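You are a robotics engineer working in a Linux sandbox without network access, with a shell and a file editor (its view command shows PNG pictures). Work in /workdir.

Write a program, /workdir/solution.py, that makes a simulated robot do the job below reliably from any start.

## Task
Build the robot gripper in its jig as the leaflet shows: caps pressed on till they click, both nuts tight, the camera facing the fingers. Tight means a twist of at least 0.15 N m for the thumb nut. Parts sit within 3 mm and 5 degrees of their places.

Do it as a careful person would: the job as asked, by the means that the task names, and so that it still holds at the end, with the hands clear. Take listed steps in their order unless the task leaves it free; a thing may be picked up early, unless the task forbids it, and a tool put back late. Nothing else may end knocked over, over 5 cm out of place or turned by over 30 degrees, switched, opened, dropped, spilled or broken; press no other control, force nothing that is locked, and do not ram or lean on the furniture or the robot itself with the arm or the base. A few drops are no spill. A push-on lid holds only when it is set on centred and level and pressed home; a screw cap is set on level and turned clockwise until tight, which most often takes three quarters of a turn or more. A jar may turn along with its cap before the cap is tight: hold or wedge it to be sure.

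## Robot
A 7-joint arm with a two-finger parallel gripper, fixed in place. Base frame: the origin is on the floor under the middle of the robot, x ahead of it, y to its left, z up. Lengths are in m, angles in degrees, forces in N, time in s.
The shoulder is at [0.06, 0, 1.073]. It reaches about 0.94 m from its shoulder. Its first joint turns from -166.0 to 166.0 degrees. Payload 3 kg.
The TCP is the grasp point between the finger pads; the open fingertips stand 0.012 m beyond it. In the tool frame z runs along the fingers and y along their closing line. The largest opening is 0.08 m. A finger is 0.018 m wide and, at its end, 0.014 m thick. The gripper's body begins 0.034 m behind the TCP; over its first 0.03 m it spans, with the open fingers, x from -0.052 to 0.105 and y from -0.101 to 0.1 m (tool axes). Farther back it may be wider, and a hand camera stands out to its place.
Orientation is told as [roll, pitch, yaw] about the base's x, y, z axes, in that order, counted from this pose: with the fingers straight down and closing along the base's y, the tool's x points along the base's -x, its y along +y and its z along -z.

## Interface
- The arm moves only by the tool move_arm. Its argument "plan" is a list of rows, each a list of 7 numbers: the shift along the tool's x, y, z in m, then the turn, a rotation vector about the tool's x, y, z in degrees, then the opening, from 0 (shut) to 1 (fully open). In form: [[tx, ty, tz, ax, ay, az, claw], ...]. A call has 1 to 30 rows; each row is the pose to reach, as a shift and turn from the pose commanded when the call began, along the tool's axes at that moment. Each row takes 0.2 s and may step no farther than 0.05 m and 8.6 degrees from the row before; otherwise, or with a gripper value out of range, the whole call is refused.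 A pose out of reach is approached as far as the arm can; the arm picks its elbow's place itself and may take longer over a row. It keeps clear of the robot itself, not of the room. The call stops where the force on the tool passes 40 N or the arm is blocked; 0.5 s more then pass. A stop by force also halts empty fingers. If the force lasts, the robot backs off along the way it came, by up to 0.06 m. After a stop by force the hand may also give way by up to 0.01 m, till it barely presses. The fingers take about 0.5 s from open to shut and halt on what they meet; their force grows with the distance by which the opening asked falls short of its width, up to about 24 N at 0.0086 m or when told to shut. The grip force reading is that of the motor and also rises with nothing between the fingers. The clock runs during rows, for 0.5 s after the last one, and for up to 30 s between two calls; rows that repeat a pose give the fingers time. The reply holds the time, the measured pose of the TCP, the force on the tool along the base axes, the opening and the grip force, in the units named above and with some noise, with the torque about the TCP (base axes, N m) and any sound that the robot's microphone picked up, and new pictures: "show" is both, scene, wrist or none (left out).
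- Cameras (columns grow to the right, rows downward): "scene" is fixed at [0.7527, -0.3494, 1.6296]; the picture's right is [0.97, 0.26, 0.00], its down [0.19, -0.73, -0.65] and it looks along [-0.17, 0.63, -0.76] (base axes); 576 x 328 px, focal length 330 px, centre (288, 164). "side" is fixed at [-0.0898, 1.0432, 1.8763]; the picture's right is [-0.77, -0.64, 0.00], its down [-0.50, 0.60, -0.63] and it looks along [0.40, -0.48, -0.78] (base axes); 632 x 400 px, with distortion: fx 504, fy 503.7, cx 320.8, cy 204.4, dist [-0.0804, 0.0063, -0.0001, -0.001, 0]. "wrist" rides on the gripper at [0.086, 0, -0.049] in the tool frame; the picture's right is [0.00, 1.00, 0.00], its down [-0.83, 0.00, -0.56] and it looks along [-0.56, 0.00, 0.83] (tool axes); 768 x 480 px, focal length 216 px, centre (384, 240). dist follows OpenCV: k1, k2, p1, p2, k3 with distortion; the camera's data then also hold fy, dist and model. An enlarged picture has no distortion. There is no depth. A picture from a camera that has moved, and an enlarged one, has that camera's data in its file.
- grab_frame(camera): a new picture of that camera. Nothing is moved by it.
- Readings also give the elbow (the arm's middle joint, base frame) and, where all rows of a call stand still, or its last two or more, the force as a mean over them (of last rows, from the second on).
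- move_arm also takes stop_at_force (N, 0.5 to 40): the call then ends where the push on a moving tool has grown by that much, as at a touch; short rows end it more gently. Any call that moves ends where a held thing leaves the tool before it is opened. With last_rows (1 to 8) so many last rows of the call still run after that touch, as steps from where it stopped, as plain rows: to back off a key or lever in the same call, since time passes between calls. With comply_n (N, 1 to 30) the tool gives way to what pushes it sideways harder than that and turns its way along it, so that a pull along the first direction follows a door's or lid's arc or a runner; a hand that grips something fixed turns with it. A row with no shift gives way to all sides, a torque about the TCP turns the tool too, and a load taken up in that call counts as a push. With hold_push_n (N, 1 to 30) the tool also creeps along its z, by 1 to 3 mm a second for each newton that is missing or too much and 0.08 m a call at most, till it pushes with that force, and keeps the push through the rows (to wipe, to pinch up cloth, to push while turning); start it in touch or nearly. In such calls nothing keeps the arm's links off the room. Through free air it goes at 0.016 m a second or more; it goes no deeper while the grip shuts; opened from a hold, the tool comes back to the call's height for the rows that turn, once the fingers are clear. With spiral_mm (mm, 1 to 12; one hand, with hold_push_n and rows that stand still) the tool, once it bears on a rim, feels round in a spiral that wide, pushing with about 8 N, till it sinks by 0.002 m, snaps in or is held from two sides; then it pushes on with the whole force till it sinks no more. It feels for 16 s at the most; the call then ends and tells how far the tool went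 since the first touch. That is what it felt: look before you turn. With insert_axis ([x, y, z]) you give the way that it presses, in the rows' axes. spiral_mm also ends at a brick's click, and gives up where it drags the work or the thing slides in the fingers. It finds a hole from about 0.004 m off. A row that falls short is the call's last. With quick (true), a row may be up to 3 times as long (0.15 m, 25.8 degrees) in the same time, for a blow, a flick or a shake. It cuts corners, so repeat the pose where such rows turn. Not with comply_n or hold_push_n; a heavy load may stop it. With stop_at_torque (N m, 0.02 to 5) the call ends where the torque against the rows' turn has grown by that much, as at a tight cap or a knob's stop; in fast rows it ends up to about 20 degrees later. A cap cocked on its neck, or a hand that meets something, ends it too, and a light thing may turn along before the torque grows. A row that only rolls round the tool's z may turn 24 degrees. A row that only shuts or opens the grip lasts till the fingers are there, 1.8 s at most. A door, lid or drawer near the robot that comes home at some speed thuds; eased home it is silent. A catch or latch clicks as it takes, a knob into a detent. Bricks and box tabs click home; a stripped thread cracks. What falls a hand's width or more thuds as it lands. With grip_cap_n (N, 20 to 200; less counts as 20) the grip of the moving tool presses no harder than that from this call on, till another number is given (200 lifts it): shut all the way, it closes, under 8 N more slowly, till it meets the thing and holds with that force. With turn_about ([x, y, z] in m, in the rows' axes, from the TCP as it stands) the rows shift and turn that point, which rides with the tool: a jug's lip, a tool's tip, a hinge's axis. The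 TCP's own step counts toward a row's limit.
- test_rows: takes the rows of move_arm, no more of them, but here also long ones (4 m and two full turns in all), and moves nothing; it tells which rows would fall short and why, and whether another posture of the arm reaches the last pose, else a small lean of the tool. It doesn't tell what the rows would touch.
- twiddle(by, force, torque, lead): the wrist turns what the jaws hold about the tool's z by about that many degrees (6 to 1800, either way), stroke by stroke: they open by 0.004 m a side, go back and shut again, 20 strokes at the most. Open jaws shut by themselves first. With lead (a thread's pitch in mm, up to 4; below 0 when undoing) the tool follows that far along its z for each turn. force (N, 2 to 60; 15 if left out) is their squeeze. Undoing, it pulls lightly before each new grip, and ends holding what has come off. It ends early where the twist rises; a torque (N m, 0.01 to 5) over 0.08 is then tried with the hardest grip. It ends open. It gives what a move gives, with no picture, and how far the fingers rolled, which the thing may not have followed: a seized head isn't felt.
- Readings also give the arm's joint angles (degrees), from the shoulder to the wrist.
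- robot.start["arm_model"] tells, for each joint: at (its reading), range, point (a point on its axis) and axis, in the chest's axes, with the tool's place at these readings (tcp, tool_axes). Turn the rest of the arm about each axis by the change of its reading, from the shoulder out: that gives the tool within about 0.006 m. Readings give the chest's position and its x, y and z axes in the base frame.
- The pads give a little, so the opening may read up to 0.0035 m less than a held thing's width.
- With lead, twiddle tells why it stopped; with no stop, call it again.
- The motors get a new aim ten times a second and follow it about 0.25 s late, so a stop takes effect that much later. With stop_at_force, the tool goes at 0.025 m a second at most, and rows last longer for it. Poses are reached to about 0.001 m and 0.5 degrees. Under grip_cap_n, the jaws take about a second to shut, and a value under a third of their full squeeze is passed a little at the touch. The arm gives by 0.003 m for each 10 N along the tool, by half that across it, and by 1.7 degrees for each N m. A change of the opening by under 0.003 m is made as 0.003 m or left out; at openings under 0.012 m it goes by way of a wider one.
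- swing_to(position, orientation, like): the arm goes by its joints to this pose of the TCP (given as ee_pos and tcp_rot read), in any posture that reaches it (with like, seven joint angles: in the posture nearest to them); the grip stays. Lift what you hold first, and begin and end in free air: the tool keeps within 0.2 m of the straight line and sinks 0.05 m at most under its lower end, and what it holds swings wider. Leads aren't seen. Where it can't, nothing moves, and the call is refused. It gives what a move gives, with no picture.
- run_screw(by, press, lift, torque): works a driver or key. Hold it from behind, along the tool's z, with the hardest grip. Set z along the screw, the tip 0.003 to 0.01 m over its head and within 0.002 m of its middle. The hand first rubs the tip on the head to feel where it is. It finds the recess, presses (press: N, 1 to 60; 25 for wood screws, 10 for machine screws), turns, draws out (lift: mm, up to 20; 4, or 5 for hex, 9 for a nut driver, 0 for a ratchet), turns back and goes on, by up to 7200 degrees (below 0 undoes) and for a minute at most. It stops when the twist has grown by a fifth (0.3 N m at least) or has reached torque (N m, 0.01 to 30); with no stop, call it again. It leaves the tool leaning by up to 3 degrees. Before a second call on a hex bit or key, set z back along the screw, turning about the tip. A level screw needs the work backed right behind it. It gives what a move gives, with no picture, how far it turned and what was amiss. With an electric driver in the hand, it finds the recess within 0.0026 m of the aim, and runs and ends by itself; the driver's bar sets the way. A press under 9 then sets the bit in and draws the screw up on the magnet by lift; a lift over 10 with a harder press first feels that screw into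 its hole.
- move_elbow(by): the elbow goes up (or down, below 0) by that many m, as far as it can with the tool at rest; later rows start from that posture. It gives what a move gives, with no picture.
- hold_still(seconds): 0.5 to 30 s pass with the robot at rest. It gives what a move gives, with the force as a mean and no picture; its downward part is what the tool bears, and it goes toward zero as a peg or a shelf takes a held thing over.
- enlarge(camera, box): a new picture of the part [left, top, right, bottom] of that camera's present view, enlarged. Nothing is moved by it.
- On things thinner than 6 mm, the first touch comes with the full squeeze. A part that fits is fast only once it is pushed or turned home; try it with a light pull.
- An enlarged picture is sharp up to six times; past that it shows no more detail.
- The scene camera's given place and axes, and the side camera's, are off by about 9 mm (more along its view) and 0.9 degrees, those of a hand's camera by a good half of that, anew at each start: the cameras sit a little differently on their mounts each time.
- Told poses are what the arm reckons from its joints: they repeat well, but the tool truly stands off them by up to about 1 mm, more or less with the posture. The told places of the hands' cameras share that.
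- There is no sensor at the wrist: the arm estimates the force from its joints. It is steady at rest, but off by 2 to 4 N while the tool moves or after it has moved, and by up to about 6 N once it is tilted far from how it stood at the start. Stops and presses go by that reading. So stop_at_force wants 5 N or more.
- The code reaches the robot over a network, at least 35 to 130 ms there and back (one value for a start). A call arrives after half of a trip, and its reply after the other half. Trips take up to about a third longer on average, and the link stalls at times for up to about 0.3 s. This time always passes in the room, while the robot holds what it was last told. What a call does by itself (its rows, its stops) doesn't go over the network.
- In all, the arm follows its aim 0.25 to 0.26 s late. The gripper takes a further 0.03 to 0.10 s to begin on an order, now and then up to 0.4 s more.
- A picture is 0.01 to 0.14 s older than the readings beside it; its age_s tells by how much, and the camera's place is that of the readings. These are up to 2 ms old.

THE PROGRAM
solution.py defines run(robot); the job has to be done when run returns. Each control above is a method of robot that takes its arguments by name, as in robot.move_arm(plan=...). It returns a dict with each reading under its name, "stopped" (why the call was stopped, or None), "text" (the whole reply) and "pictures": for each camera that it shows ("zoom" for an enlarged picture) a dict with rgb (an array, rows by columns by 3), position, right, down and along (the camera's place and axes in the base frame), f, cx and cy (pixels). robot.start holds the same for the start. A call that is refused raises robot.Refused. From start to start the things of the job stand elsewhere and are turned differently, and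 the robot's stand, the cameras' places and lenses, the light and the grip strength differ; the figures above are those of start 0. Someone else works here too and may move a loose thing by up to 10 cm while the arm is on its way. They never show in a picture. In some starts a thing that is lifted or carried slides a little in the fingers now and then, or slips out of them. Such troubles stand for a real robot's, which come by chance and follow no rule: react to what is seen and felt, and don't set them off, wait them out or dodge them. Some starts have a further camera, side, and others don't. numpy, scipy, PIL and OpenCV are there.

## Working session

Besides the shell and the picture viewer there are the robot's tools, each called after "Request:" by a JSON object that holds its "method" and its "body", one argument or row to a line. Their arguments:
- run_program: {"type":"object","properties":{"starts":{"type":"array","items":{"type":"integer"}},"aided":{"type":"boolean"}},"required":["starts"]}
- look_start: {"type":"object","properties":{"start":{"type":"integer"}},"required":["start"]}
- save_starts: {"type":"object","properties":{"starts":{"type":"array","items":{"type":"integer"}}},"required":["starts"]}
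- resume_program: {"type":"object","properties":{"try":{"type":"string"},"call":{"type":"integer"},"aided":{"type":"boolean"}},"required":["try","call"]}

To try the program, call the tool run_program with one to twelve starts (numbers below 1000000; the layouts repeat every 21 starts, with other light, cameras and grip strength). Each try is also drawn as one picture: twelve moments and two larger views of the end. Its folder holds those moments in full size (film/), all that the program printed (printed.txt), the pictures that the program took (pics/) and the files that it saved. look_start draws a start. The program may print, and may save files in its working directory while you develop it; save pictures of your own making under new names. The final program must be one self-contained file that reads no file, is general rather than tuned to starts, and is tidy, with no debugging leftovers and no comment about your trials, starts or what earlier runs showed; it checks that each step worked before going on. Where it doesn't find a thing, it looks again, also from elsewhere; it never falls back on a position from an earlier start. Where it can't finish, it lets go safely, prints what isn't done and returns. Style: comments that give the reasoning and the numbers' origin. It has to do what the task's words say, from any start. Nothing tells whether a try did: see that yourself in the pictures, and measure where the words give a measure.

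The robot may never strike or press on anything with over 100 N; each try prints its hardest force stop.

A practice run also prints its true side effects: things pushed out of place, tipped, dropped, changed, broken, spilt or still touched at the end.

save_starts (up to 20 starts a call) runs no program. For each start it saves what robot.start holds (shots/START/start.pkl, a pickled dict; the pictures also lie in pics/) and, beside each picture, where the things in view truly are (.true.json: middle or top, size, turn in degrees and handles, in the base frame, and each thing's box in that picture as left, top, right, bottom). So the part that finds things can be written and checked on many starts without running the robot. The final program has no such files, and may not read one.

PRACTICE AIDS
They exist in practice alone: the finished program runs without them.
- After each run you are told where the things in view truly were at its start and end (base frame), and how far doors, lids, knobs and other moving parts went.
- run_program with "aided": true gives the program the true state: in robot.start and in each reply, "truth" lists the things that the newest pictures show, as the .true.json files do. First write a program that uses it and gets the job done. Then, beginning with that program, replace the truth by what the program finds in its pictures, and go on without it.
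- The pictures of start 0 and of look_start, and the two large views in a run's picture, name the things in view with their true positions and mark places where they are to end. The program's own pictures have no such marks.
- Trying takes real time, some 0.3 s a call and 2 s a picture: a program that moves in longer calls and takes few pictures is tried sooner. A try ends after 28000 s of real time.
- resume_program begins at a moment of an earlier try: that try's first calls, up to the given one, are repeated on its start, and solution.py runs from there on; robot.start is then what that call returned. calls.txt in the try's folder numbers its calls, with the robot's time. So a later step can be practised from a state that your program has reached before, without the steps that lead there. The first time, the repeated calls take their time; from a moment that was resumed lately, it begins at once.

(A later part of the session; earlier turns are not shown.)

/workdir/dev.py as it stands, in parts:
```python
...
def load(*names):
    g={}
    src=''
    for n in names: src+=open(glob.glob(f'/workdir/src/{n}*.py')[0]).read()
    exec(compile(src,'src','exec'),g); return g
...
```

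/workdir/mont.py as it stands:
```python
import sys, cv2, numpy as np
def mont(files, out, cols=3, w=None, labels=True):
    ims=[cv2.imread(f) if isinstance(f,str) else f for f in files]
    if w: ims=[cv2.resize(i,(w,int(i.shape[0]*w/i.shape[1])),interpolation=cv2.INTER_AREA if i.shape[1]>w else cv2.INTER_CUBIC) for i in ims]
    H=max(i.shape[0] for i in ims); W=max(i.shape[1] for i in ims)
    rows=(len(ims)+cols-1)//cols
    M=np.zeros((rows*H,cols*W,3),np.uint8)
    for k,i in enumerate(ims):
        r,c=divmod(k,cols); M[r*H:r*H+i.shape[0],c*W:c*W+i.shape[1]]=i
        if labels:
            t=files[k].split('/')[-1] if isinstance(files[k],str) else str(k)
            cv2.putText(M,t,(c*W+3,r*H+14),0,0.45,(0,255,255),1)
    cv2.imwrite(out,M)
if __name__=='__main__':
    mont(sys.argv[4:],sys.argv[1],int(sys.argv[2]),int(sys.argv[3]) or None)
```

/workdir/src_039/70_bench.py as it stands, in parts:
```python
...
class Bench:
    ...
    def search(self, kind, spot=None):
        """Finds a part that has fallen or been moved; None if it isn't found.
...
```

Request:
{"method": "run_program", "body": {
  "starts": [20,63,64,65,66,67,68,69,70,71]
}}

```text
start 20: the program ran to its end; ended at 1189 s after 400 calls; force stops 0; side effects: none; picture: runs/039_start20/film.png
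truly, at the start (base frame, m): gripper frame middle [0.199, 0.619, 0.764], turned -132.0 degrees; servo middle [0.336, 0.792, 0.76], turned 15.0 degrees; pinion middle [0.176, 0.742, 0.744], turned 50.0 degrees; gear link middle [0.361, 0.644, 0.748], turned -51.0 degrees; guide link middle [0.221, 0.769, 0.748], turned -70.0 degrees; finger middle [0.067, 0.799, 0.743], turned -36.0 degrees; finger pad middle [0.716, 0.253, 0.745], turned 112.0 degrees; gear link middle [0.655, 0.102, 0.748], turned -26.0 degrees; guide link middle [0.527, 0.167, 0.748], turned -6.0 degrees; finger middle [0.725, 0.35, 0.743], turned 42.0 degrees; finger pad middle [0.617, 0.534, 0.745], turned -41.0 degrees; cover middle [0.472, 0.329, 0.745], turned -60.0 degrees; wrist camera middle [0.124, 0.554, 0.753], turned 110.0 degrees; pin cap middle [0.51, 0.244, 0.741], turned -32.0 degrees; pin cap middle [0.567, 0.246, 0.741], turned -136.0 degrees; pin cap middle [0.616, 0.376, 0.741], turned -99.0 degrees
truly, at the end (base frame, m): gripper frame middle [0.394, 0.478, 0.796], turned -45.0 degrees; servo middle [0.391, 0.464, 0.774], turned -45.0 degrees; pinion middle [0.398, 0.457, 0.798], turned -45.0 degrees; gear link middle [0.396, 0.525, 0.802], turned 86.0 degrees; guide link middle [0.465, 0.511, 0.802], turned 6.0 degrees; finger middle [0.438, 0.584, 0.807], turned -44.0 degrees; finger pad middle [0.477, 0.598, 0.812], turned 136.0 degrees; gear link middle [0.441, 0.48, 0.802], turned 5.0 degrees; guide link middle [0.426, 0.55, 0.802], turned 86.0 degrees; finger middle [0.499, 0.524, 0.807], turned -45.0 degrees; finger pad middle [0.512, 0.562, 0.812], turned -45.0 degrees; cover middle [0.408, 0.492, 0.819], turned -46.0 degrees; wrist camera middle [0.422,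 0.505, 0.835], turned -45.0 degrees; pin cap middle [0.493, 0.514, 0.815], turned -17.0 degrees; pin cap middle [0.399, 0.559, 0.815], turned -110.0 degrees; pin cap middle [0.474, 0.484, 0.815], turned -83.0 degrees
The gripper is built.

start 63: the program ran to its end; ended at 1274 s after 441 calls; force stops 0; side effects: none; picture: runs/039_start63/film.png
truly, at the start (base frame, m): gripper frame middle [0.326, 0.527, 0.764], turned -72.0 degrees; servo middle [0.586, 0.575, 0.76], turned 7.0 degrees; pinion middle [0.504, 0.673, 0.744], turned -120.0 degrees; gear link middle [0.423, 0.38, 0.748], turned 31.0 degrees; guide link middle [0.457, 0.607, 0.748], turned -2.0 degrees; finger middle [0.394, 0.757, 0.743], turned -176.0 degrees; finger pad middle [0.734, 0.253, 0.745], turned 159.0 degrees; gear link middle [0.511, 0.177, 0.748], turned 47.0 degrees; guide link middle [0.496, 0.519, 0.748], turned 71.0 degrees; finger middle [0.7, 0.323, 0.743], turned -74.0 degrees; finger pad middle [0.774, 0.402, 0.745], turned 140.0 degrees; cover middle [0.668, 0.181, 0.745], turned -53.0 degrees; wrist camera middle [0.202, 0.664, 0.753], turned -116.0 degrees; pin cap middle [0.481, 0.23, 0.741], turned 2.0 degrees; pin cap middle [0.899, 0.234, 0.741], turned 32.0 degrees; pin cap middle [0.809, 0.344, 0.741], turned 49.0 degrees
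truly, at the end (base frame, m): gripper frame middle [0.535, 0.337, 0.796], turned -45.0 degrees; servo middle [0.532, 0.323, 0.774], turned -45.0 degrees; pinion middle [0.54, 0.316, 0.798], turned 135.0 degrees; gear link middle [0.537, 0.384, 0.802], turned 85.0 degrees; guide link middle [0.567, 0.408, 0.802], turned 85.0 degrees; finger middle [0.579, 0.443, 0.807], turned -44.0 degrees; finger pad middle [0.654, 0.421, 0.812], turned -45.0 degrees; gear link middle [0.582, 0.339, 0.802], turned 5.0 degrees; guide link middle [0.607, 0.37, 0.802], turned 5.0 degrees; finger middle [0.64, 0.382, 0.807], turned -45.0 degrees; finger pad middle [0.618, 0.457, 0.812], turned 136.0 degrees; cover middle [0.549, 0.351, 0.819], turned -45.0 degrees; wrist camera middle [0.563, 0.364, 0.835], turned -46.0 degrees; pin cap middle [0.615, 0.342, 0.815], turned -4.0 degrees; pin cap middle [0.54, 0.417, 0.815], turned -33.0 degrees; pin cap middle [0.634, 0.372, 0.815], turned 84.0 degrees
The gripper is built.

start 64: the program ran to its end; ended at 1334 s after 481 calls; force stops 0; side effects: none; picture: runs/039_start64/film.png
truly, at the start (base frame, m): gripper frame middle [0.33, 0.564, 0.764], turned -63.0 degrees; servo middle [0.184, 0.618, 0.76], turned 10.0 degrees; pinion middle [0.272, 0.456, 0.744], turned 32.0 degrees; gear link middle [0.061, 0.776, 0.748], turned 165.0 degrees; guide link middle [0.406, 0.736, 0.748], turned -79.0 degrees; finger middle [0.251, 0.804, 0.743], turned -58.0 degrees; finger pad middle [0.582, 0.567, 0.745], turned -1.0 degrees; gear link middle [0.565, 0.146, 0.748], turned -27.0 degrees; guide link middle [0.378, 0.342, 0.748], turned 168.0 degrees; finger middle [0.593, 0.393, 0.743], turned -76.0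 degrees; finger pad middle [0.729, 0.353, 0.745], turned 107.0 degrees; cover middle [0.7, 0.225, 0.745], turned 36.0 degrees; wrist camera middle [0.215, 0.515, 0.753], turned 175.0 degrees; pin cap middle [0.784, 0.12, 0.741], turned 69.0 degrees; pin cap middle [0.624, 0.313, 0.741], turned 144.0 degrees; pin cap middle [0.7, 0.404, 0.741], turned -80.0 degrees
truly, at the end (base frame, m): gripper frame middle [0.429, 0.443, 0.796], turned -45.0 degrees; servo middle [0.427, 0.429, 0.774], turned -45.0 degrees; pinion middle [0.434, 0.422, 0.798], turned -44.0 degrees; gear link middle [0.431, 0.49, 0.802], turned 85.0 degrees; guide link middle [0.461, 0.514, 0.802], turned 85.0 degrees; finger middle [0.474, 0.549, 0.807], turned -44.0 degrees; finger pad middle [0.55, 0.526, 0.812], turned -46.0 degrees; gear link middle [0.476, 0.445, 0.802], turned 6.0 degrees; guide link middle [0.501, 0.475, 0.802], turned 5.0 degrees; finger middle [0.535, 0.488, 0.807], turned -46.0 degrees; finger pad middle [0.512, 0.563, 0.812], turned 136.0 degrees; cover middle [0.443, 0.457, 0.819], turned -45.0 degrees; wrist camera middle [0.457, 0.47, 0.835], turned -45.0 degrees; pin cap middle [0.463, 0.542, 0.815], turned 112.0 degrees; pin cap middle [0.509, 0.449, 0.815], turned 155.0 degrees; pin cap middle [0.528, 0.478, 0.815], turned -66.0 degrees
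The gripper is built.

start 65: the program ran to its end; ended at 1400 s after 508 calls; force stops 0; side effects: none; picture: runs/039_start65/film.png
truly, at the start (base frame, m): gripper frame middle [0.282, 0.495, 0.764], turned -32.0 degrees; servo middle [0.454, 0.65, 0.76], turned -64.0 degrees; pinion middle [0.153, 0.697, 0.744], turned 136.0 degrees; gear link middle [0.55, 0.597, 0.748], turned -18.0 degrees; guide link middle [0.657, 0.491, 0.748], turned -83.0 degrees; finger middle [0.35, 0.638, 0.743], turned -159.0 degrees; finger pad middle [0.483, 0.236, 0.745], turned 164.0 degrees; gear link middle [0.536, 0.17, 0.748], turned 141.0 degrees; guide link middle [0.833, 0.099, 0.748], turned -56.0 degrees; finger middle [0.72, 0.232, 0.743], turned 79.0 degrees; finger pad middle [0.552, 0.358, 0.745], turned 142.0 degrees; cover middle [0.691, 0.044, 0.745], turned -135.0 degrees; wrist camera middle [0.145, 0.528, 0.753], turned -42.0 degrees; pin cap middle [0.786, 0.039, 0.741], turned -70.0 degrees; pin cap middle [0.838, 0.276, 0.741], turned 138.0 degrees; pin cap middle [0.527, 0.264, 0.741], turned -132.0 degrees
truly, at the end (base frame, m): gripper frame middle [0.464, 0.407, 0.796], turned -45.0 degrees; servo middle [0.462, 0.393, 0.774], turned -45.0 degrees; pinion middle [0.469, 0.386, 0.798], turned -45.0 degrees; gear link middle [0.467, 0.454, 0.802], turned 85.0 degrees; guide link middle [0.536, 0.44, 0.802], turned 5.0 degrees; finger middle [0.509, 0.514, 0.807], turned -43.0 degrees; finger pad middle [0.547, 0.529, 0.812], turned 137.0 degrees; gear link middle [0.511, 0.41, 0.802], turned 5.0 degrees; guide link middle [0.497, 0.479, 0.802], turned 86.0 degrees; finger middle [0.57, 0.452, 0.807], turned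 -47.0 degrees; finger pad middle [0.585, 0.491, 0.812], turned -47.0 degrees; cover middle [0.479, 0.421, 0.819], turned -45.0 degrees; wrist camera middle [0.492, 0.434, 0.835], turned -46.0 degrees; pin cap middle [0.499, 0.506, 0.815], turned -24.0 degrees; pin cap middle [0.469, 0.488, 0.815], turned 173.0 degrees; pin cap middle [0.545, 0.413, 0.815], turned -116.0 degrees
The gripper is built.

start 66: the program ran to its end; ended at 1191 s after 407 calls; force stops 0; side effects: none; picture: runs/039_start66/film.png
truly, at the start (base frame, m): gripper frame middle [0.277, 0.445, 0.764], turned -40.0 degrees; servo middle [0.251, 0.68, 0.76], turned 85.0 degrees; pinion middle [0.422, 0.671, 0.744], turned -101.0 degrees; gear link middle [0.395, 0.565, 0.748], turned 114.0 degrees; guide link middle [0.191, 0.623, 0.748], turned -68.0 degrees; finger middle [0.203, 0.832, 0.743], turned -133.0 degrees; finger pad middle [0.798, 0.188, 0.745], turned -37.0 degrees; gear link middle [0.723, 0.243, 0.748], turned -129.0 degrees; guide link middle [0.749, 0.351, 0.748], turned 4.0 degrees; finger middle [0.55, 0.341, 0.743], turned 139.0 degrees; finger pad middle [0.673, 0.48, 0.745], turned -123.0 degrees; cover middle [0.903, 0.133, 0.745], turned 51.0 degrees; wrist camera middle [0.327, 0.74, 0.753], turned -72.0 degrees; pin cap middle [0.706, 0.049, 0.741], turned 77.0 degrees; pin cap middle [0.442, 0.234, 0.741], turned 109.0 degrees; pin cap middle [0.668, 0.35, 0.741], turned -152.0 degrees
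truly, at the end (base frame, m): gripper frame middle [0.464, 0.408, 0.796], turned -45.0 degrees; servo middle [0.462, 0.394, 0.774], turned -45.0 degrees; pinion middle [0.468, 0.387, 0.798], turned 136.0 degrees; gear link middle [0.466, 0.454, 0.802], turned 85.0 degrees; guide link middle [0.497, 0.479, 0.802], turned 85.0 degrees; finger middle [0.509, 0.514, 0.807], turned -44.0 degrees; finger pad middle [0.547, 0.528, 0.812], turned 136.0 degrees; gear link middle [0.511, 0.41, 0.802], turned 5.0 degrees; guide link middle [0.536, 0.44, 0.802], turned 5.0 degrees; finger middle [0.57, 0.453, 0.807], turned -46.0 degrees; finger pad middle [0.585, 0.491, 0.812], turned -46.0 degrees; cover middle [0.479, 0.421, 0.819], turned -45.0 degrees; wrist camera middle [0.492, 0.435, 0.835], turned -45.0 degrees; pin cap middle [0.499, 0.506, 0.815], turned 118.0 degrees; pin cap middle [0.563, 0.443, 0.815], turned 124.0 degrees; pin cap middle [0.545, 0.413, 0.815], turned -137.0 degrees
The gripper is built.

start 67: the program ran to its end; ended at 1441 s after 449 calls; force stops 0; side effects: none; picture: runs/039_start67/film.png
truly, at the start (base frame, m): gripper frame middle [0.27, 0.575, 0.764], turned -167.0 degrees; servo middle [0.038, 0.758, 0.76], turned -79.0 degrees; pinion middle [0.4, 0.666, 0.744], turned 48.0 degrees; gear link middle [-0.03, 0.665, 0.748], turned 68.0 degrees; guide link middle [0.038, 0.574, 0.748], turned 162.0 degrees; finger middle [0.283, 0.796, 0.743], turned 168.0 degrees; finger pad middle [0.69, 0.413, 0.745], turned 20.0 degrees; gear link middle [0.289, 0.309, 0.748], turned -68.0 degrees; guide link middle [0.602, 0.355, 0.748], turned -13.0 degrees; finger middle [0.782, 0.164, 0.743], turned 73.0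 degrees; finger pad middle [0.355, 0.246, 0.745], turned 58.0 degrees; cover middle [0.495, 0.22, 0.745], turned -180.0 degrees; wrist camera middle [0.097, 0.623, 0.753], turned 152.0 degrees; pin cap middle [0.689, 0.193, 0.741], turned 10.0 degrees; pin cap middle [0.785, 0.306, 0.741], turned 174.0 degrees; pin cap middle [0.487, 0.367, 0.741], turned -46.0 degrees
truly, at the end (base frame, m): gripper frame middle [0.394, 0.407, 0.796], turned -45.0 degrees; servo middle [0.391, 0.394, 0.774], turned -45.0 degrees; pinion middle [0.398, 0.387, 0.798], turned -46.0 degrees; gear link middle [0.396, 0.454, 0.802], turned 85.0 degrees; guide link middle [0.426, 0.479, 0.802], turned 85.0 degrees; finger middle [0.439, 0.513, 0.807], turned -44.0 degrees; finger pad middle [0.513, 0.492, 0.812], turned -45.0 degrees; gear link middle [0.44, 0.41, 0.802], turned 6.0 degrees; guide link middle [0.465, 0.44, 0.802], turned 6.0 degrees; finger middle [0.499, 0.453, 0.807], turned -45.0 degrees; finger pad middle [0.477, 0.527, 0.812], turned 136.0 degrees; cover middle [0.408, 0.422, 0.819], turned -46.0 degrees; wrist camera middle [0.422, 0.435, 0.835], turned -46.0 degrees; pin cap middle [0.399, 0.488, 0.815], turned 47.0 degrees; pin cap middle [0.429, 0.506, 0.815], turned -161.0 degrees; pin cap middle [0.493, 0.443, 0.815], turned -9.0 degrees
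The gripper is built.

start 68: the program ran to its end; ended at 1358 s after 487 calls; force stops 0; side effects: none; picture: runs/039_start68/film.png
truly, at the start (base frame, m): gripper frame middle [0.366, 0.465, 0.764], turned -47.0 degrees; servo middle [0.411, 0.3, 0.76], turned -169.0 degrees; pinion middle [0.322, 0.327, 0.744], turned -22.0 degrees; gear link middle [0.253, 0.532, 0.748], turned 171.0 degrees; guide link middle [0.57, 0.545, 0.748], turned 176.0 degrees; finger middle [0.485, 0.616, 0.743], turned -150.0 degrees; finger pad middle [0.795, 0.152, 0.745], turned -170.0 degrees; gear link middle [0.803, 0.232, 0.748], turned -58.0 degrees; guide link middle [0.802, -0.059, 0.748], turned -59.0 degrees; finger middle [0.654, 0.302, 0.743], turned -69.0 degrees; finger pad middle [0.71, 0.133, 0.745], turned -159.0 degrees; cover middle [0.933, 0.083, 0.745], turned -132.0 degrees; wrist camera middle [0.401, 0.674, 0.753], turned 60.0 degrees; pin cap middle [0.787, 0.091, 0.741], turned 45.0 degrees; pin cap middle [0.582, 0.099, 0.741], turned 123.0 degrees; pin cap middle [0.782, 0.02, 0.741], turned 60.0 degrees
truly, at the end (base frame, m): gripper frame middle [0.535, 0.337, 0.796], turned -45.0 degrees; servo middle [0.533, 0.323, 0.774], turned -45.0 degrees; pinion middle [0.54, 0.316, 0.798], turned -134.0 degrees; gear link middle [0.537, 0.384, 0.802], turned 85.0 degrees; guide link middle [0.607, 0.369, 0.802], turned 4.0 degrees; finger middle [0.581, 0.442, 0.807], turned -45.0 degrees; finger pad middle [0.619, 0.456, 0.812], turned 135.0 degrees; gear link middle [0.582, 0.339, 0.802], turned 5.0 degrees; guide link middle [0.567, 0.409, 0.802], turned 84.0 degrees; finger middle [0.641, 0.381, 0.807], turned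 -47.0 degrees; finger pad middle [0.656, 0.42, 0.812], turned -47.0 degrees; cover middle [0.549, 0.351, 0.819], turned -45.0 degrees; wrist camera middle [0.562, 0.364, 0.835], turned -45.0 degrees; pin cap middle [0.54, 0.417, 0.815], turned 80.0 degrees; pin cap middle [0.615, 0.342, 0.815], turned 148.0 degrees; pin cap middle [0.57, 0.436, 0.815], turned 104.0 degrees
The gripper is built.

start 69: the program ran to its end; ended at 1270 s after 449 calls; force stops 0; side effects: none; picture: runs/039_start69/film.png
truly, at the start (base frame, m): gripper frame middle [0.307, 0.746, 0.764], turned -45.0 degrees; servo middle [0.18, 0.629, 0.76], turned -56.0 degrees; pinion middle [0.202, 0.525, 0.744], turned 49.0 degrees; gear link middle [0.104, 0.693, 0.748], turned 123.0 degrees; guide link middle [0.415, 0.599, 0.748], turned -26.0 degrees; finger middle [0.295, 0.554, 0.743], turned 133.0 degrees; finger pad middle [0.614, 0.403, 0.745], turned 14.0 degrees; gear link middle [0.481, 0.176, 0.748], turned -75.0 degrees; guide link middle [0.621, 0.507, 0.748], turned -81.0 degrees; finger middle [0.538, 0.301, 0.743], turned -5.0 degrees; finger pad middle [0.672, 0.033, 0.745], turned 109.0 degrees; cover middle [0.749, 0.186, 0.745], turned 142.0 degrees; wrist camera middle [0.49, 0.675, 0.753], turned -37.0 degrees; pin cap middle [0.73, 0.329, 0.741], turned 16.0 degrees; pin cap middle [0.709, 0.467, 0.741], turned -136.0 degrees; pin cap middle [0.612, 0.139, 0.741], turned -118.0 degrees
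truly, at the end (base frame, m): gripper frame middle [0.429, 0.443, 0.796], turned -45.0 degrees; servo middle [0.427, 0.429, 0.774], turned -45.0 degrees; pinion middle [0.433, 0.422, 0.798], turned -45.0 degrees; gear link middle [0.431, 0.489, 0.802], turned 85.0 degrees; guide link middle [0.501, 0.475, 0.802], turned 5.0 degrees; finger middle [0.474, 0.548, 0.807], turned -44.0 degrees; finger pad middle [0.55, 0.526, 0.812], turned -47.0 degrees; gear link middle [0.476, 0.445, 0.802], turned 5.0 degrees; guide link middle [0.462, 0.514, 0.802], turned 85.0 degrees; finger middle [0.535, 0.488, 0.807], turned -47.0 degrees; finger pad middle [0.513, 0.562, 0.812], turned 136.0 degrees; cover middle [0.443, 0.457, 0.819], turned -46.0 degrees; wrist camera middle [0.457, 0.47, 0.835], turned -46.0 degrees; pin cap middle [0.434, 0.523, 0.815], turned 45.0 degrees; pin cap middle [0.528, 0.478, 0.815], turned -179.0 degrees; pin cap middle [0.464, 0.542, 0.815], turned -80.0 degrees
The gripper is built.

start 70: the program ran to its end; ended at 1136 s after 399 calls; force stops 0; side effects: none; picture: runs/039_start70/film.png
truly, at the start (base frame, m): gripper frame middle [0.144, 0.564, 0.764], turned -151.0 degrees; servo middle [0.036, 0.628, 0.76], turned -113.0 degrees; pinion middle [0.029, 0.703, 0.744], turned 48.0 degrees; gear link middle [-0.015, 0.764, 0.748], turned -163.0 degrees; guide link middle [0.357, 0.657, 0.748], turned 125.0 degrees; finger middle [0.23, 0.804, 0.743], turned -166.0 degrees; finger pad middle [0.49, 0.565, 0.745], turned -153.0 degrees; gear link middle [0.433, 0.29, 0.748], turned -100.0 degrees; guide link middle [0.263, 0.496, 0.748], turned -107.0 degrees; finger middle [0.635, 0.404, 0.743],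 turned -22.0 degrees; finger pad middle [0.486, 0.226, 0.745], turned -80.0 degrees; cover middle [0.587, 0.253, 0.745], turned 136.0 degrees; wrist camera middle [0.186, 0.691, 0.753], turned 152.0 degrees; pin cap middle [0.702, 0.293, 0.741], turned -3.0 degrees; pin cap middle [0.629, 0.119, 0.741], turned 116.0 degrees; pin cap middle [0.264, 0.333, 0.741], turned 150.0 degrees
truly, at the end (base frame, m): gripper frame middle [0.358, 0.443, 0.796], turned -45.0 degrees; servo middle [0.356, 0.429, 0.774], turned -45.0 degrees; pinion middle [0.363, 0.422, 0.798], turned -43.0 degrees; gear link middle [0.361, 0.49, 0.802], turned 85.0 degrees; guide link middle [0.391, 0.514, 0.802], turned 85.0 degrees; finger middle [0.404, 0.549, 0.807], turned -44.0 degrees; finger pad middle [0.479, 0.526, 0.812], turned -46.0 degrees; gear link middle [0.405, 0.445, 0.802], turned 6.0 degrees; guide link middle [0.43, 0.475, 0.802], turned 6.0 degrees; finger middle [0.464, 0.488, 0.807], turned -46.0 degrees; finger pad middle [0.442, 0.562, 0.812], turned 136.0 degrees; cover middle [0.373, 0.457, 0.819], turned -45.0 degrees; wrist camera middle [0.385, 0.47, 0.835], turned -45.0 degrees; pin cap middle [0.457, 0.478, 0.815], turned 31.0 degrees; pin cap middle [0.393, 0.542, 0.815], turned 151.0 degrees; pin cap middle [0.439, 0.449, 0.815], turned 136.0 degrees
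The gripper is built.

start 71: the program ran to its end; ended at 1177 s after 416 calls; force stops 0; side effects: none; picture: runs/039_start71/film.png
truly, at the start (base frame, m): gripper frame middle [0.592, 0.105, 0.764], turned 134.0 degrees; servo middle [0.441, 0.213, 0.76], turned -119.0 degrees; pinion middle [0.45, -0.057, 0.744], turned 134.0 degrees; gear link middle [0.681, 0.345, 0.748], turned 99.0 degrees; guide link middle [0.748, -0.135, 0.748], turned 97.0 degrees; finger middle [0.531, 0.311, 0.743], turned 177.0 degrees; finger pad middle [0.429, -0.224, 0.745], turned 80.0 degrees; gear link middle [0.494, -0.332, 0.748], turned 47.0 degrees; guide link middle [0.539, -0.208, 0.748], turned -1.0 degrees; finger middle [0.709, -0.213, 0.743], turned 101.0 degrees; finger pad middle [0.614, -0.229, 0.745], turned -83.0 degrees; cover middle [0.618, -0.391, 0.745], turned -90.0 degrees; wrist camera middle [0.643, 0.239, 0.753], turned 115.0 degrees; pin cap middle [0.748, -0.367, 0.741], turned 87.0 degrees; pin cap middle [0.463, -0.105, 0.741], turned -131.0 degrees; pin cap middle [0.679, -0.309, 0.741], turned -58.0 degrees
truly, at the end (base frame, m): gripper frame middle [0.566, -0.09, 0.796], turned -90.0 degrees; servo middle [0.555, -0.098, 0.774], turned -90.0 degrees; pinion middle [0.555, -0.108, 0.798], turned 90.0 degrees; gear link middle [0.601, -0.059, 0.802], turned 40.0 degrees; guide link middle [0.64, -0.062, 0.802], turned 40.0 degrees; finger middle [0.673, -0.047, 0.807], turned -89.0 degrees; finger pad middle [0.71, -0.064, 0.812], turned 91.0 degrees; gear link middle [0.601, -0.122, 0.802], turned -40.0 degrees; guide link middle [0.64, -0.118, 0.802], turned -40.0 degrees; finger middle [0.673, -0.132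, 0.807], turned -89.0 degrees; finger pad middle [0.709, -0.114, 0.812], turned -89.0 degrees; cover middle [0.587, -0.09, 0.819], turned -90.0 degrees; wrist camera middle [0.605, -0.09, 0.835], turned -90.0 degrees; pin cap middle [0.627, -0.037, 0.815], turned 118.0 degrees; pin cap middle [0.627, -0.143, 0.815], turned -112.0 degrees; pin cap middle [0.661, -0.135, 0.815], turned -39.0 degrees
The gripper is built.
```

```bash
cd /workdir; ls runs/039_start20 runs/039_start20/film; ls runs/039_start20/pics | head -5; head -5 runs/039_start64/calls.txt; cat runs/039_start64/printed.txt; for d in runs/039_*; do echo $d $(awk '{print $4}' $d/calls.txt | sort | uniq -c | tr -s ' \n' ' '); done
```

```text
runs/039_start20:
calls.txt
film
film.png
pics
printed.txt
solution.py

runs/039_start20/film:
00_0s.png
01_55s.png
02_80s.png
03_128s.png
04_187s.png
05_233s.png
06_327s.png
07_415s.png
08_576s.png
09_875s.png
10_1033s.png
11_1189s.png
000_scene.json
000_scene.png
000_side.json
000_side.png
000_wrist.json
1 1.2 s move_arm
2 4.2 s move_arm
3 5.5 s move_arm
4 5.6 s enlarge
5 28.1 s move_arm
The gripper is built.
runs/039_start20 101 enlarge 290 move_arm 1 swing_to 8 twiddle
runs/039_start63 108 enlarge 324 move_arm 1 swing_to 8 twiddle
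runs/039_start64 120 enlarge 351 move_arm 2 swing_to 8 twiddle
runs/039_start65 125 enlarge 370 move_arm 5 swing_to 8 twiddle
runs/039_start66 104 enlarge 294 move_arm 1 swing_to 8 twiddle
runs/039_start67 114 enlarge 323 move_arm 2 swing_to 10 twiddle
runs/039_start68 123 enlarge 353 move_arm 3 swing_to 8 twiddle
runs/039_start69 116 enlarge 324 move_arm 1 swing_to 8 twiddle
runs/039_start70 96 enlarge 292 move_arm 3 swing_to 8 twiddle
runs/039_start71 102 enlarge 305 move_arm 1 swing_to 8 twiddle
```

View /workdir/runs/039_start20/film.png

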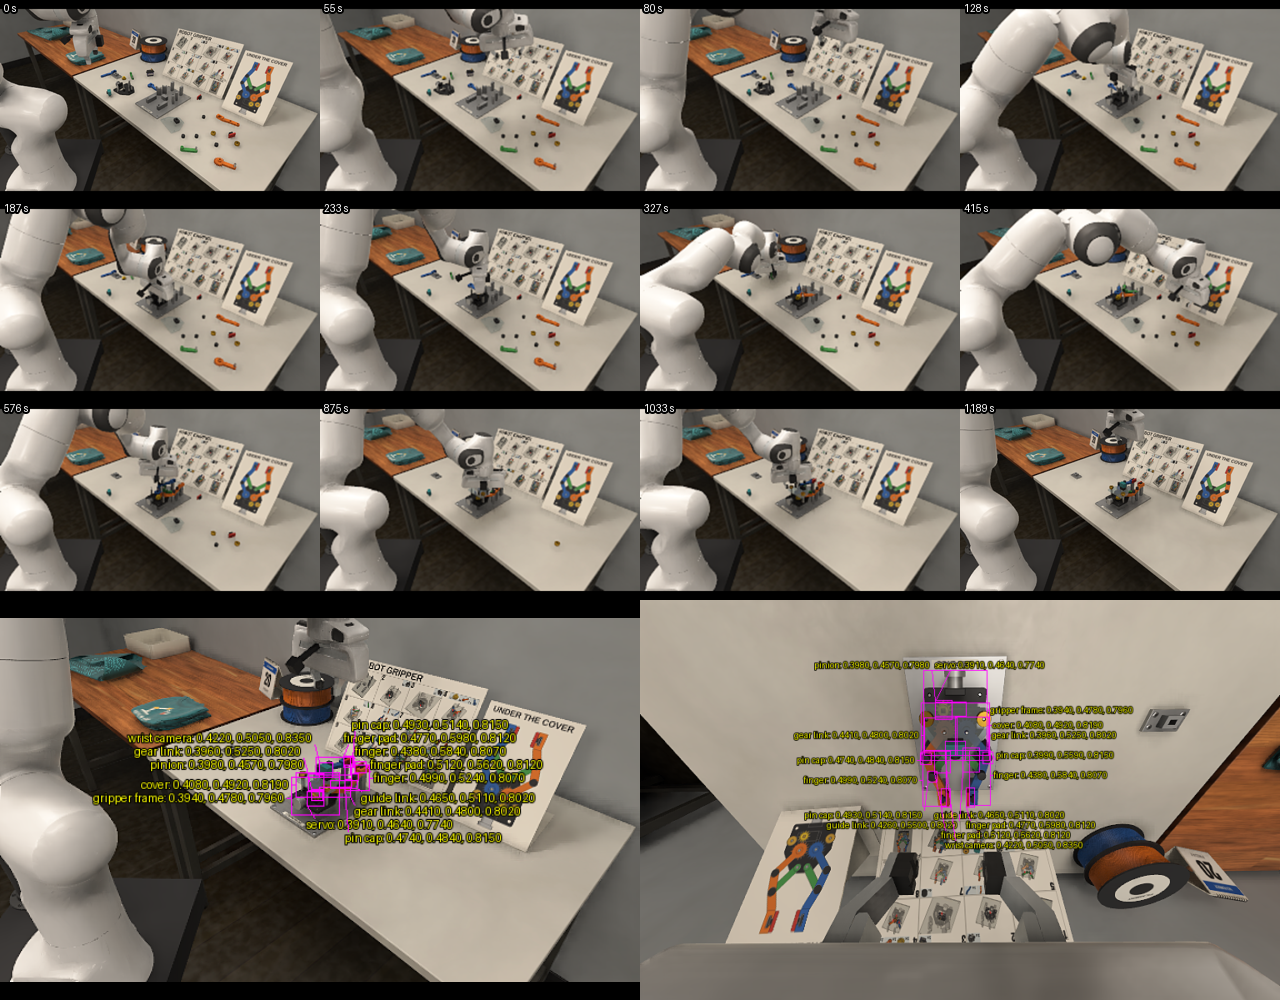

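```bash
cd /workdir && ls runs/039_start64/pics | sed -n 6,12p; cat runs/039_start64/pics/$(ls runs/039_start64/pics | grep json | tail -1) | tr -d ' \n' | cut -c1-600; echo; python - <<'E'
import glob,json,cv2,numpy as np,os
from mont import mont
ims=[]
for d in sorted(glob.glob('runs/039_*')):
    calls=[l.split()[3] for l in open(d+'/calls.txt')]
    en=[i+1 for i,c in enumerate(calls) if c=='enlarge']
    js=[f for f in sorted(glob.glob(d+'/pics/*.json')) if 'zoom' in f]
    out=[]
    for k,(n,f) in enumerate(zip(en,js)):
        z=json.load(open(f))['position'][2]*1000-735
        if k>16 and 270<z<330: out.append((n,n-en[k-1]-1))
    print(d,len(en),len(js),out)
    im=cv2.imread(js[-1].replace('.json','.png')); cv2.putText(im,d[9:],(5,25),0,.9,(0,255,255),2); ims.append(im)
mont(ims,'v/a.png',4,480)
E
```

```text
000_wrist.png
005_zoom.json
005_zoom.png
008_zoom.json
008_zoom.png
013_zoom.json
013_zoom.png
{"position":[0.514,0.5275,0.9487],"right":[0.708,-0.7062,-0.0001],"down":[-0.5876,-0.5892,0.5546],"along":[-0.3918,-0.3926,-0.8321],"f":721.5,"cx":363.5,"cy":252.2,"age_s":0.099}

runs/039_start20 101 101 []
runs/039_start63 108 108 []
runs/039_start64 120 120 [(44, 6), (357, 1)]
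runs/039_start65 125 125 [(133, 4), (411, 4), (438, 5)]
runs/039_start66 104 104 [(77, 1)]
runs/039_start67 114 114 [(62, 4), (138, 4)]
runs/039_start68 123 123 [(53, 1), (229, 4), (379, 7)]
runs/039_start69 116 116 [(171, 1), (364, 2)]
runs/039_start70 96 96 []
runs/039_start71 102 102 []
```

View /workdir/v/a.png

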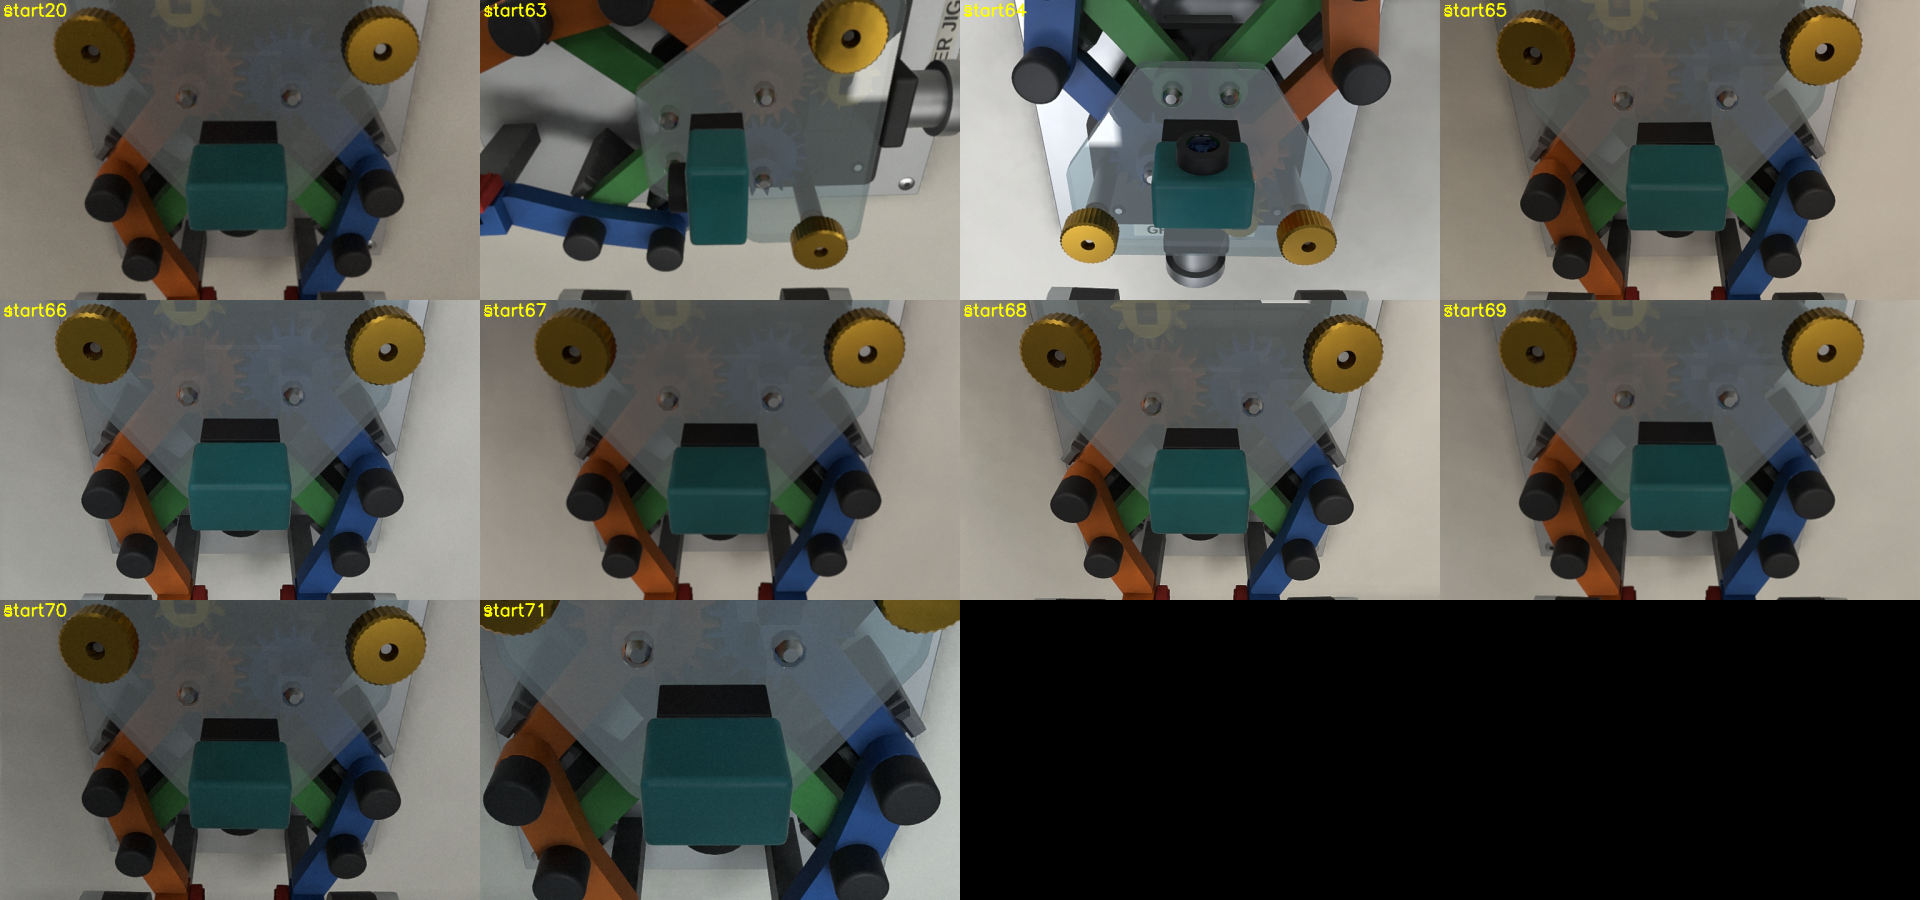

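```bash
cd /workdir && grep -B1 twiddle runs/039_start67/calls.txt | grep -v '^--' | paste -sd' ' | sed 's/ s / /g'; grep -B1 twiddle runs/039_start66/calls.txt | grep -v '^--' | paste -sd' ' | sed 's/ s / /g'; python - <<'E'
import glob,json,cv2,numpy as np
from mont import mont
ims=[]
for s,n in ((64,44),(65,133),(65,411),(65,438),(67,62),(67,138),(68,229),(68,379)):
    d=f'runs/039_start{s}'; L=[l.split() for l in open(d+'/calls.txt')]
    en=[i+1 for i,c in enumerate(L) if c[3]=='enlarge']; js=[f for f in sorted(glob.glob(d+'/pics/*.png')) if 'zoom' in f]; k=en.index(n)
    print(s,n,[(c[3][:2],round(float(c[1])-float(b[1]),1)) for b,c in zip(L[en[k-1]-1:n],L[en[k-1]:n])])
    for j in (k-1,k+1):
        im=cv2.imread(js[j]); cv2.putText(im,f'{s} {en[j]}',(5,45),0,1.3,(0,255,255),3); ims.append(im)
mont(ims,'v/a.png',4,420)
E
```

```text
396 846.4 move_arm 397 912.0 twiddle 398 974.6 twiddle 399 1024.1 twiddle 400 1086.9 twiddle 401 1111.2 twiddle 402 1167.1 twiddle 423 1206.4 move_arm 424 1272.7 twiddle 425 1335.1 twiddle 426 1382.7 twiddle 427 1394.2 twiddle
357 727.4 move_arm 358 792.7 twiddle 359 853.7 twiddle 360 889.9 twiddle 361 901.1 twiddle 382 939.1 move_arm 383 1003.0 twiddle 384 1065.4 twiddle 385 1101.9 twiddle 386 1148.8 twiddle
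64 44 [('mo', 3.2), ('mo', 1.6), ('mo', 2.7), ('mo', 3.0), ('mo', 2.0), ('mo', 3.9), ('en', 0.1)]
65 133 [('mo', 1.1), ('mo', 2.3), ('mo', 2.6), ('mo', 2.9), ('en', 0.1)]
65 411 [('mo', 1.0), ('mo', 3.7), ('mo', 2.6), ('mo', 2.8), ('en', 0.1)]
65 438 [('mo', 2.8), ('mo', 1.3), ('mo', 1.4), ('mo', 2.8), ('mo', 4.3), ('en', 0.1)]
67 62 [('mo', 1.5), ('mo', 2.6), ('mo', 2.6), ('mo', 5.2), ('en', 0.0)]
67 138 [('mo', 1.0), ('mo', 3.1), ('mo', 2.5), ('mo', 3.2), ('en', 0.1)]
68 229 [('mo', 1.0), ('mo', 2.9), ('mo', 2.6), ('mo', 2.8), ('en', 0.2)]
68 379 [('mo', 3.0), ('mo', 2.6), ('mo', 2.6), ('mo', 4.4), ('mo', 2.0), ('mo', 5.1), ('mo', 2.1), ('en', 0.1)]
```

View /workdir/v/a.png

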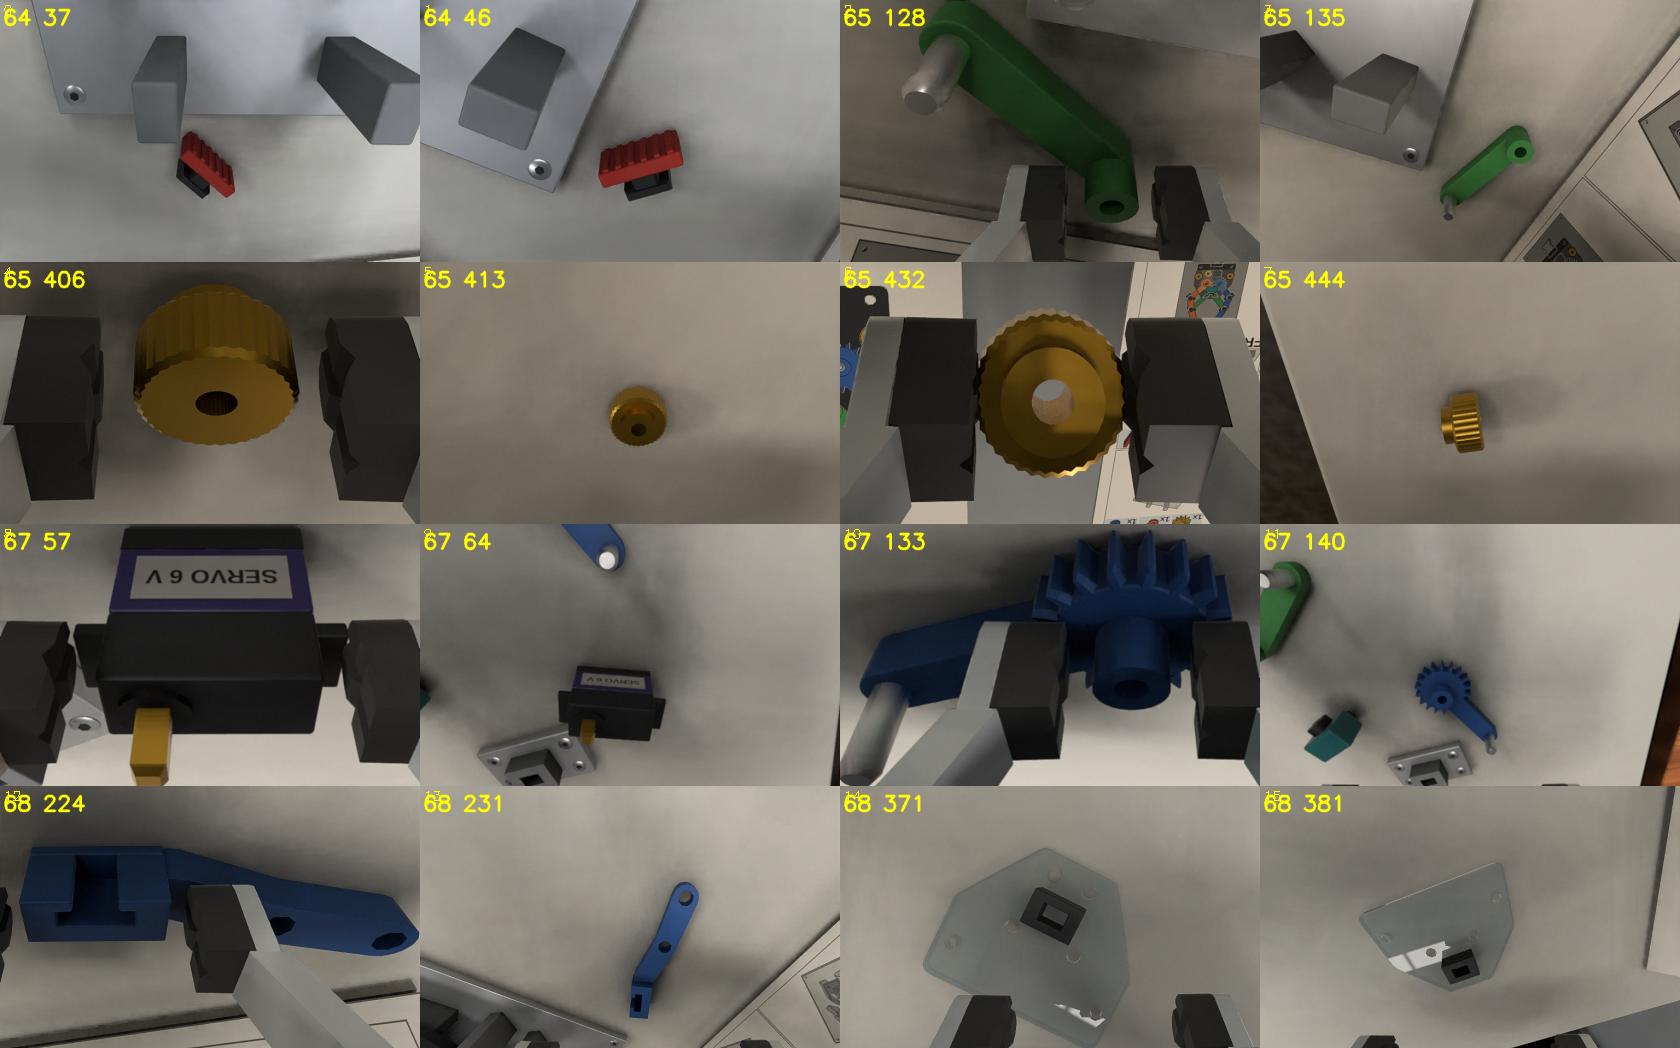

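```bash
cd /workdir && python - <<'E'
import re,glob
for f in sorted(glob.glob('runs/03[468]_*/log.txt')):
    out=[];t0=0
    for l in open(f,errors='replace'):
        if '> tighten' in l: out.append('|')
        m=re.search(r'\] +(move_arm|twiddle) .* t(\d+) \[ *\S+ +\S+ +(\S+?) *\]',l)
        if m:
            if m[1]=='twiddle':
                r=re.search(r"'fingers rolled': (-?[\d.]+)",l); out.append('%ds/%s%s'%(int(m[2])-t0,r and r[1].split('.')[0],'T' if 'torque asked for' in l else ''))
            t0=int(m[2])
    if out: print(f[5:-8],' '.join(out))
E
grep -ah "TEXT" runs/038_start53/log.txt | grep -a "torque asked" | head -2 | sed -E 's/.*(chest axes[^|]*\|)//' | cut -c1-400
```

```text
034_start23 | 64s/1070 61s/900 35s/209T 13s/22T | 65s/1060 62s/900 35s/230T 12s/1T
034_start26 | 64s/1070 60s/900 36s/230T 11s/2T | 63s/1060 61s/900 36s/230T 12s/2T
034_start27 | 64s/1060 61s/900 35s/223T 76s/815T | 66s/1070 63s/890 48s/290T 14s/37T
034_start28 | 66s/1070 63s/900 37s/231T 12s/2T | 68s/1071 64s/901 37s/230T 11s/2T
034_start31 | 65s/1070 61s/890 35s/230T 11s/2T | 65s/1070 61s/900 37s/230T 11s/2T
034_start32 | 66s/1070 62s/900 36s/230T 12s/1T | 65s/1060 61s/900 37s/230T 37s/133T
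034_start33 | 62s/1060 61s/900 35s/230T 28s/217T | 65s/1060 61s/900 36s/231T 11s/1T
034_start34 | 65s/1070 63s/890 35s/209T 12s/22T | 65s/1070 62s/900 33s/185T 11s/2T
034_start36 | 65s/1070 61s/900 35s/231T 41s/318T | 64s/1060 62s/900 47s/290T 24s/97T
034_start37 | 65s/1070 62s/900 35s/208T 13s/22T | 64s/1070 63s/900 36s/236T 12s/2T
036_start42 | 65s/1070 61s/900 36s/230T 16s/85T | 64s/1060 61s/900 36s/255T 12s/1T
036_start44 | 65s/1070 61s/900 35s/235T 12s/22T | 65s/1060 61s/900 35s/209T 12s/22T
036_start45 | 66s/1070 64s/900 35s/230T 16s/56T | 64s/1060 62s/900 48s/314T 15s/85T
036_start46 | 64s/1070 62s/900 36s/229T 62s/711 38s/188T 57s/458T | 67s/1070 62s/900 78s/907 26s/35T 14s/53T
036_start49 | 66s/1070 62s/900 35s/209T 11s/2T | 64s/1070 62s/900 34s/209T 13s/22T
036_start51 | 63s/1020 62s/950 37s/231T 12s/2T
038_start53 | 65s/1070 62s/900 34s/215T 12s/18T | 64s/1060 61s/900 35s/230T 12s/2T
038_start54 | 65s/1070 61s/890 37s/231T 11s/1T | 65s/1060 61s/900 36s/246T 12s/2T
038_start56 | 65s/1070 61s/900 34s/209T 12s/22T | 65s/1070 62s/900 34s/209T 12s/2T
038_start57 | 64s/1070 63s/900 36s/231T 11s/2T | 64s/1060 62s/900 34s/209T 13s/22T
038_start58 | 66s/1070 64s/900 35s/230T 12s/1T | 66s/1070 62s/900 37s/230T 11s/2T
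038_start59 | 65s/1070 62s/900 37s/230T 15s/46T | 65s/1060 61s/900 37s/230T 11s/2T
038_start60 | 64s/1070 63s/900 36s/230T 12s/2T | 65s/1070 62s/900 36s/230T 12s/1T
038_start61 | 66s/1070 62s/900 34s/209T 14s/22T | 64s/1060 63s/900 35s/209T 11s/0T
 fingers rolled: 215.0 | strokes: 4 | stopped: the twist at the wrist rose to the torque asked for
 fingers rolled: 18.0 | strokes: 2 | stopped: the twist at the wrist rose to the torque asked for
```

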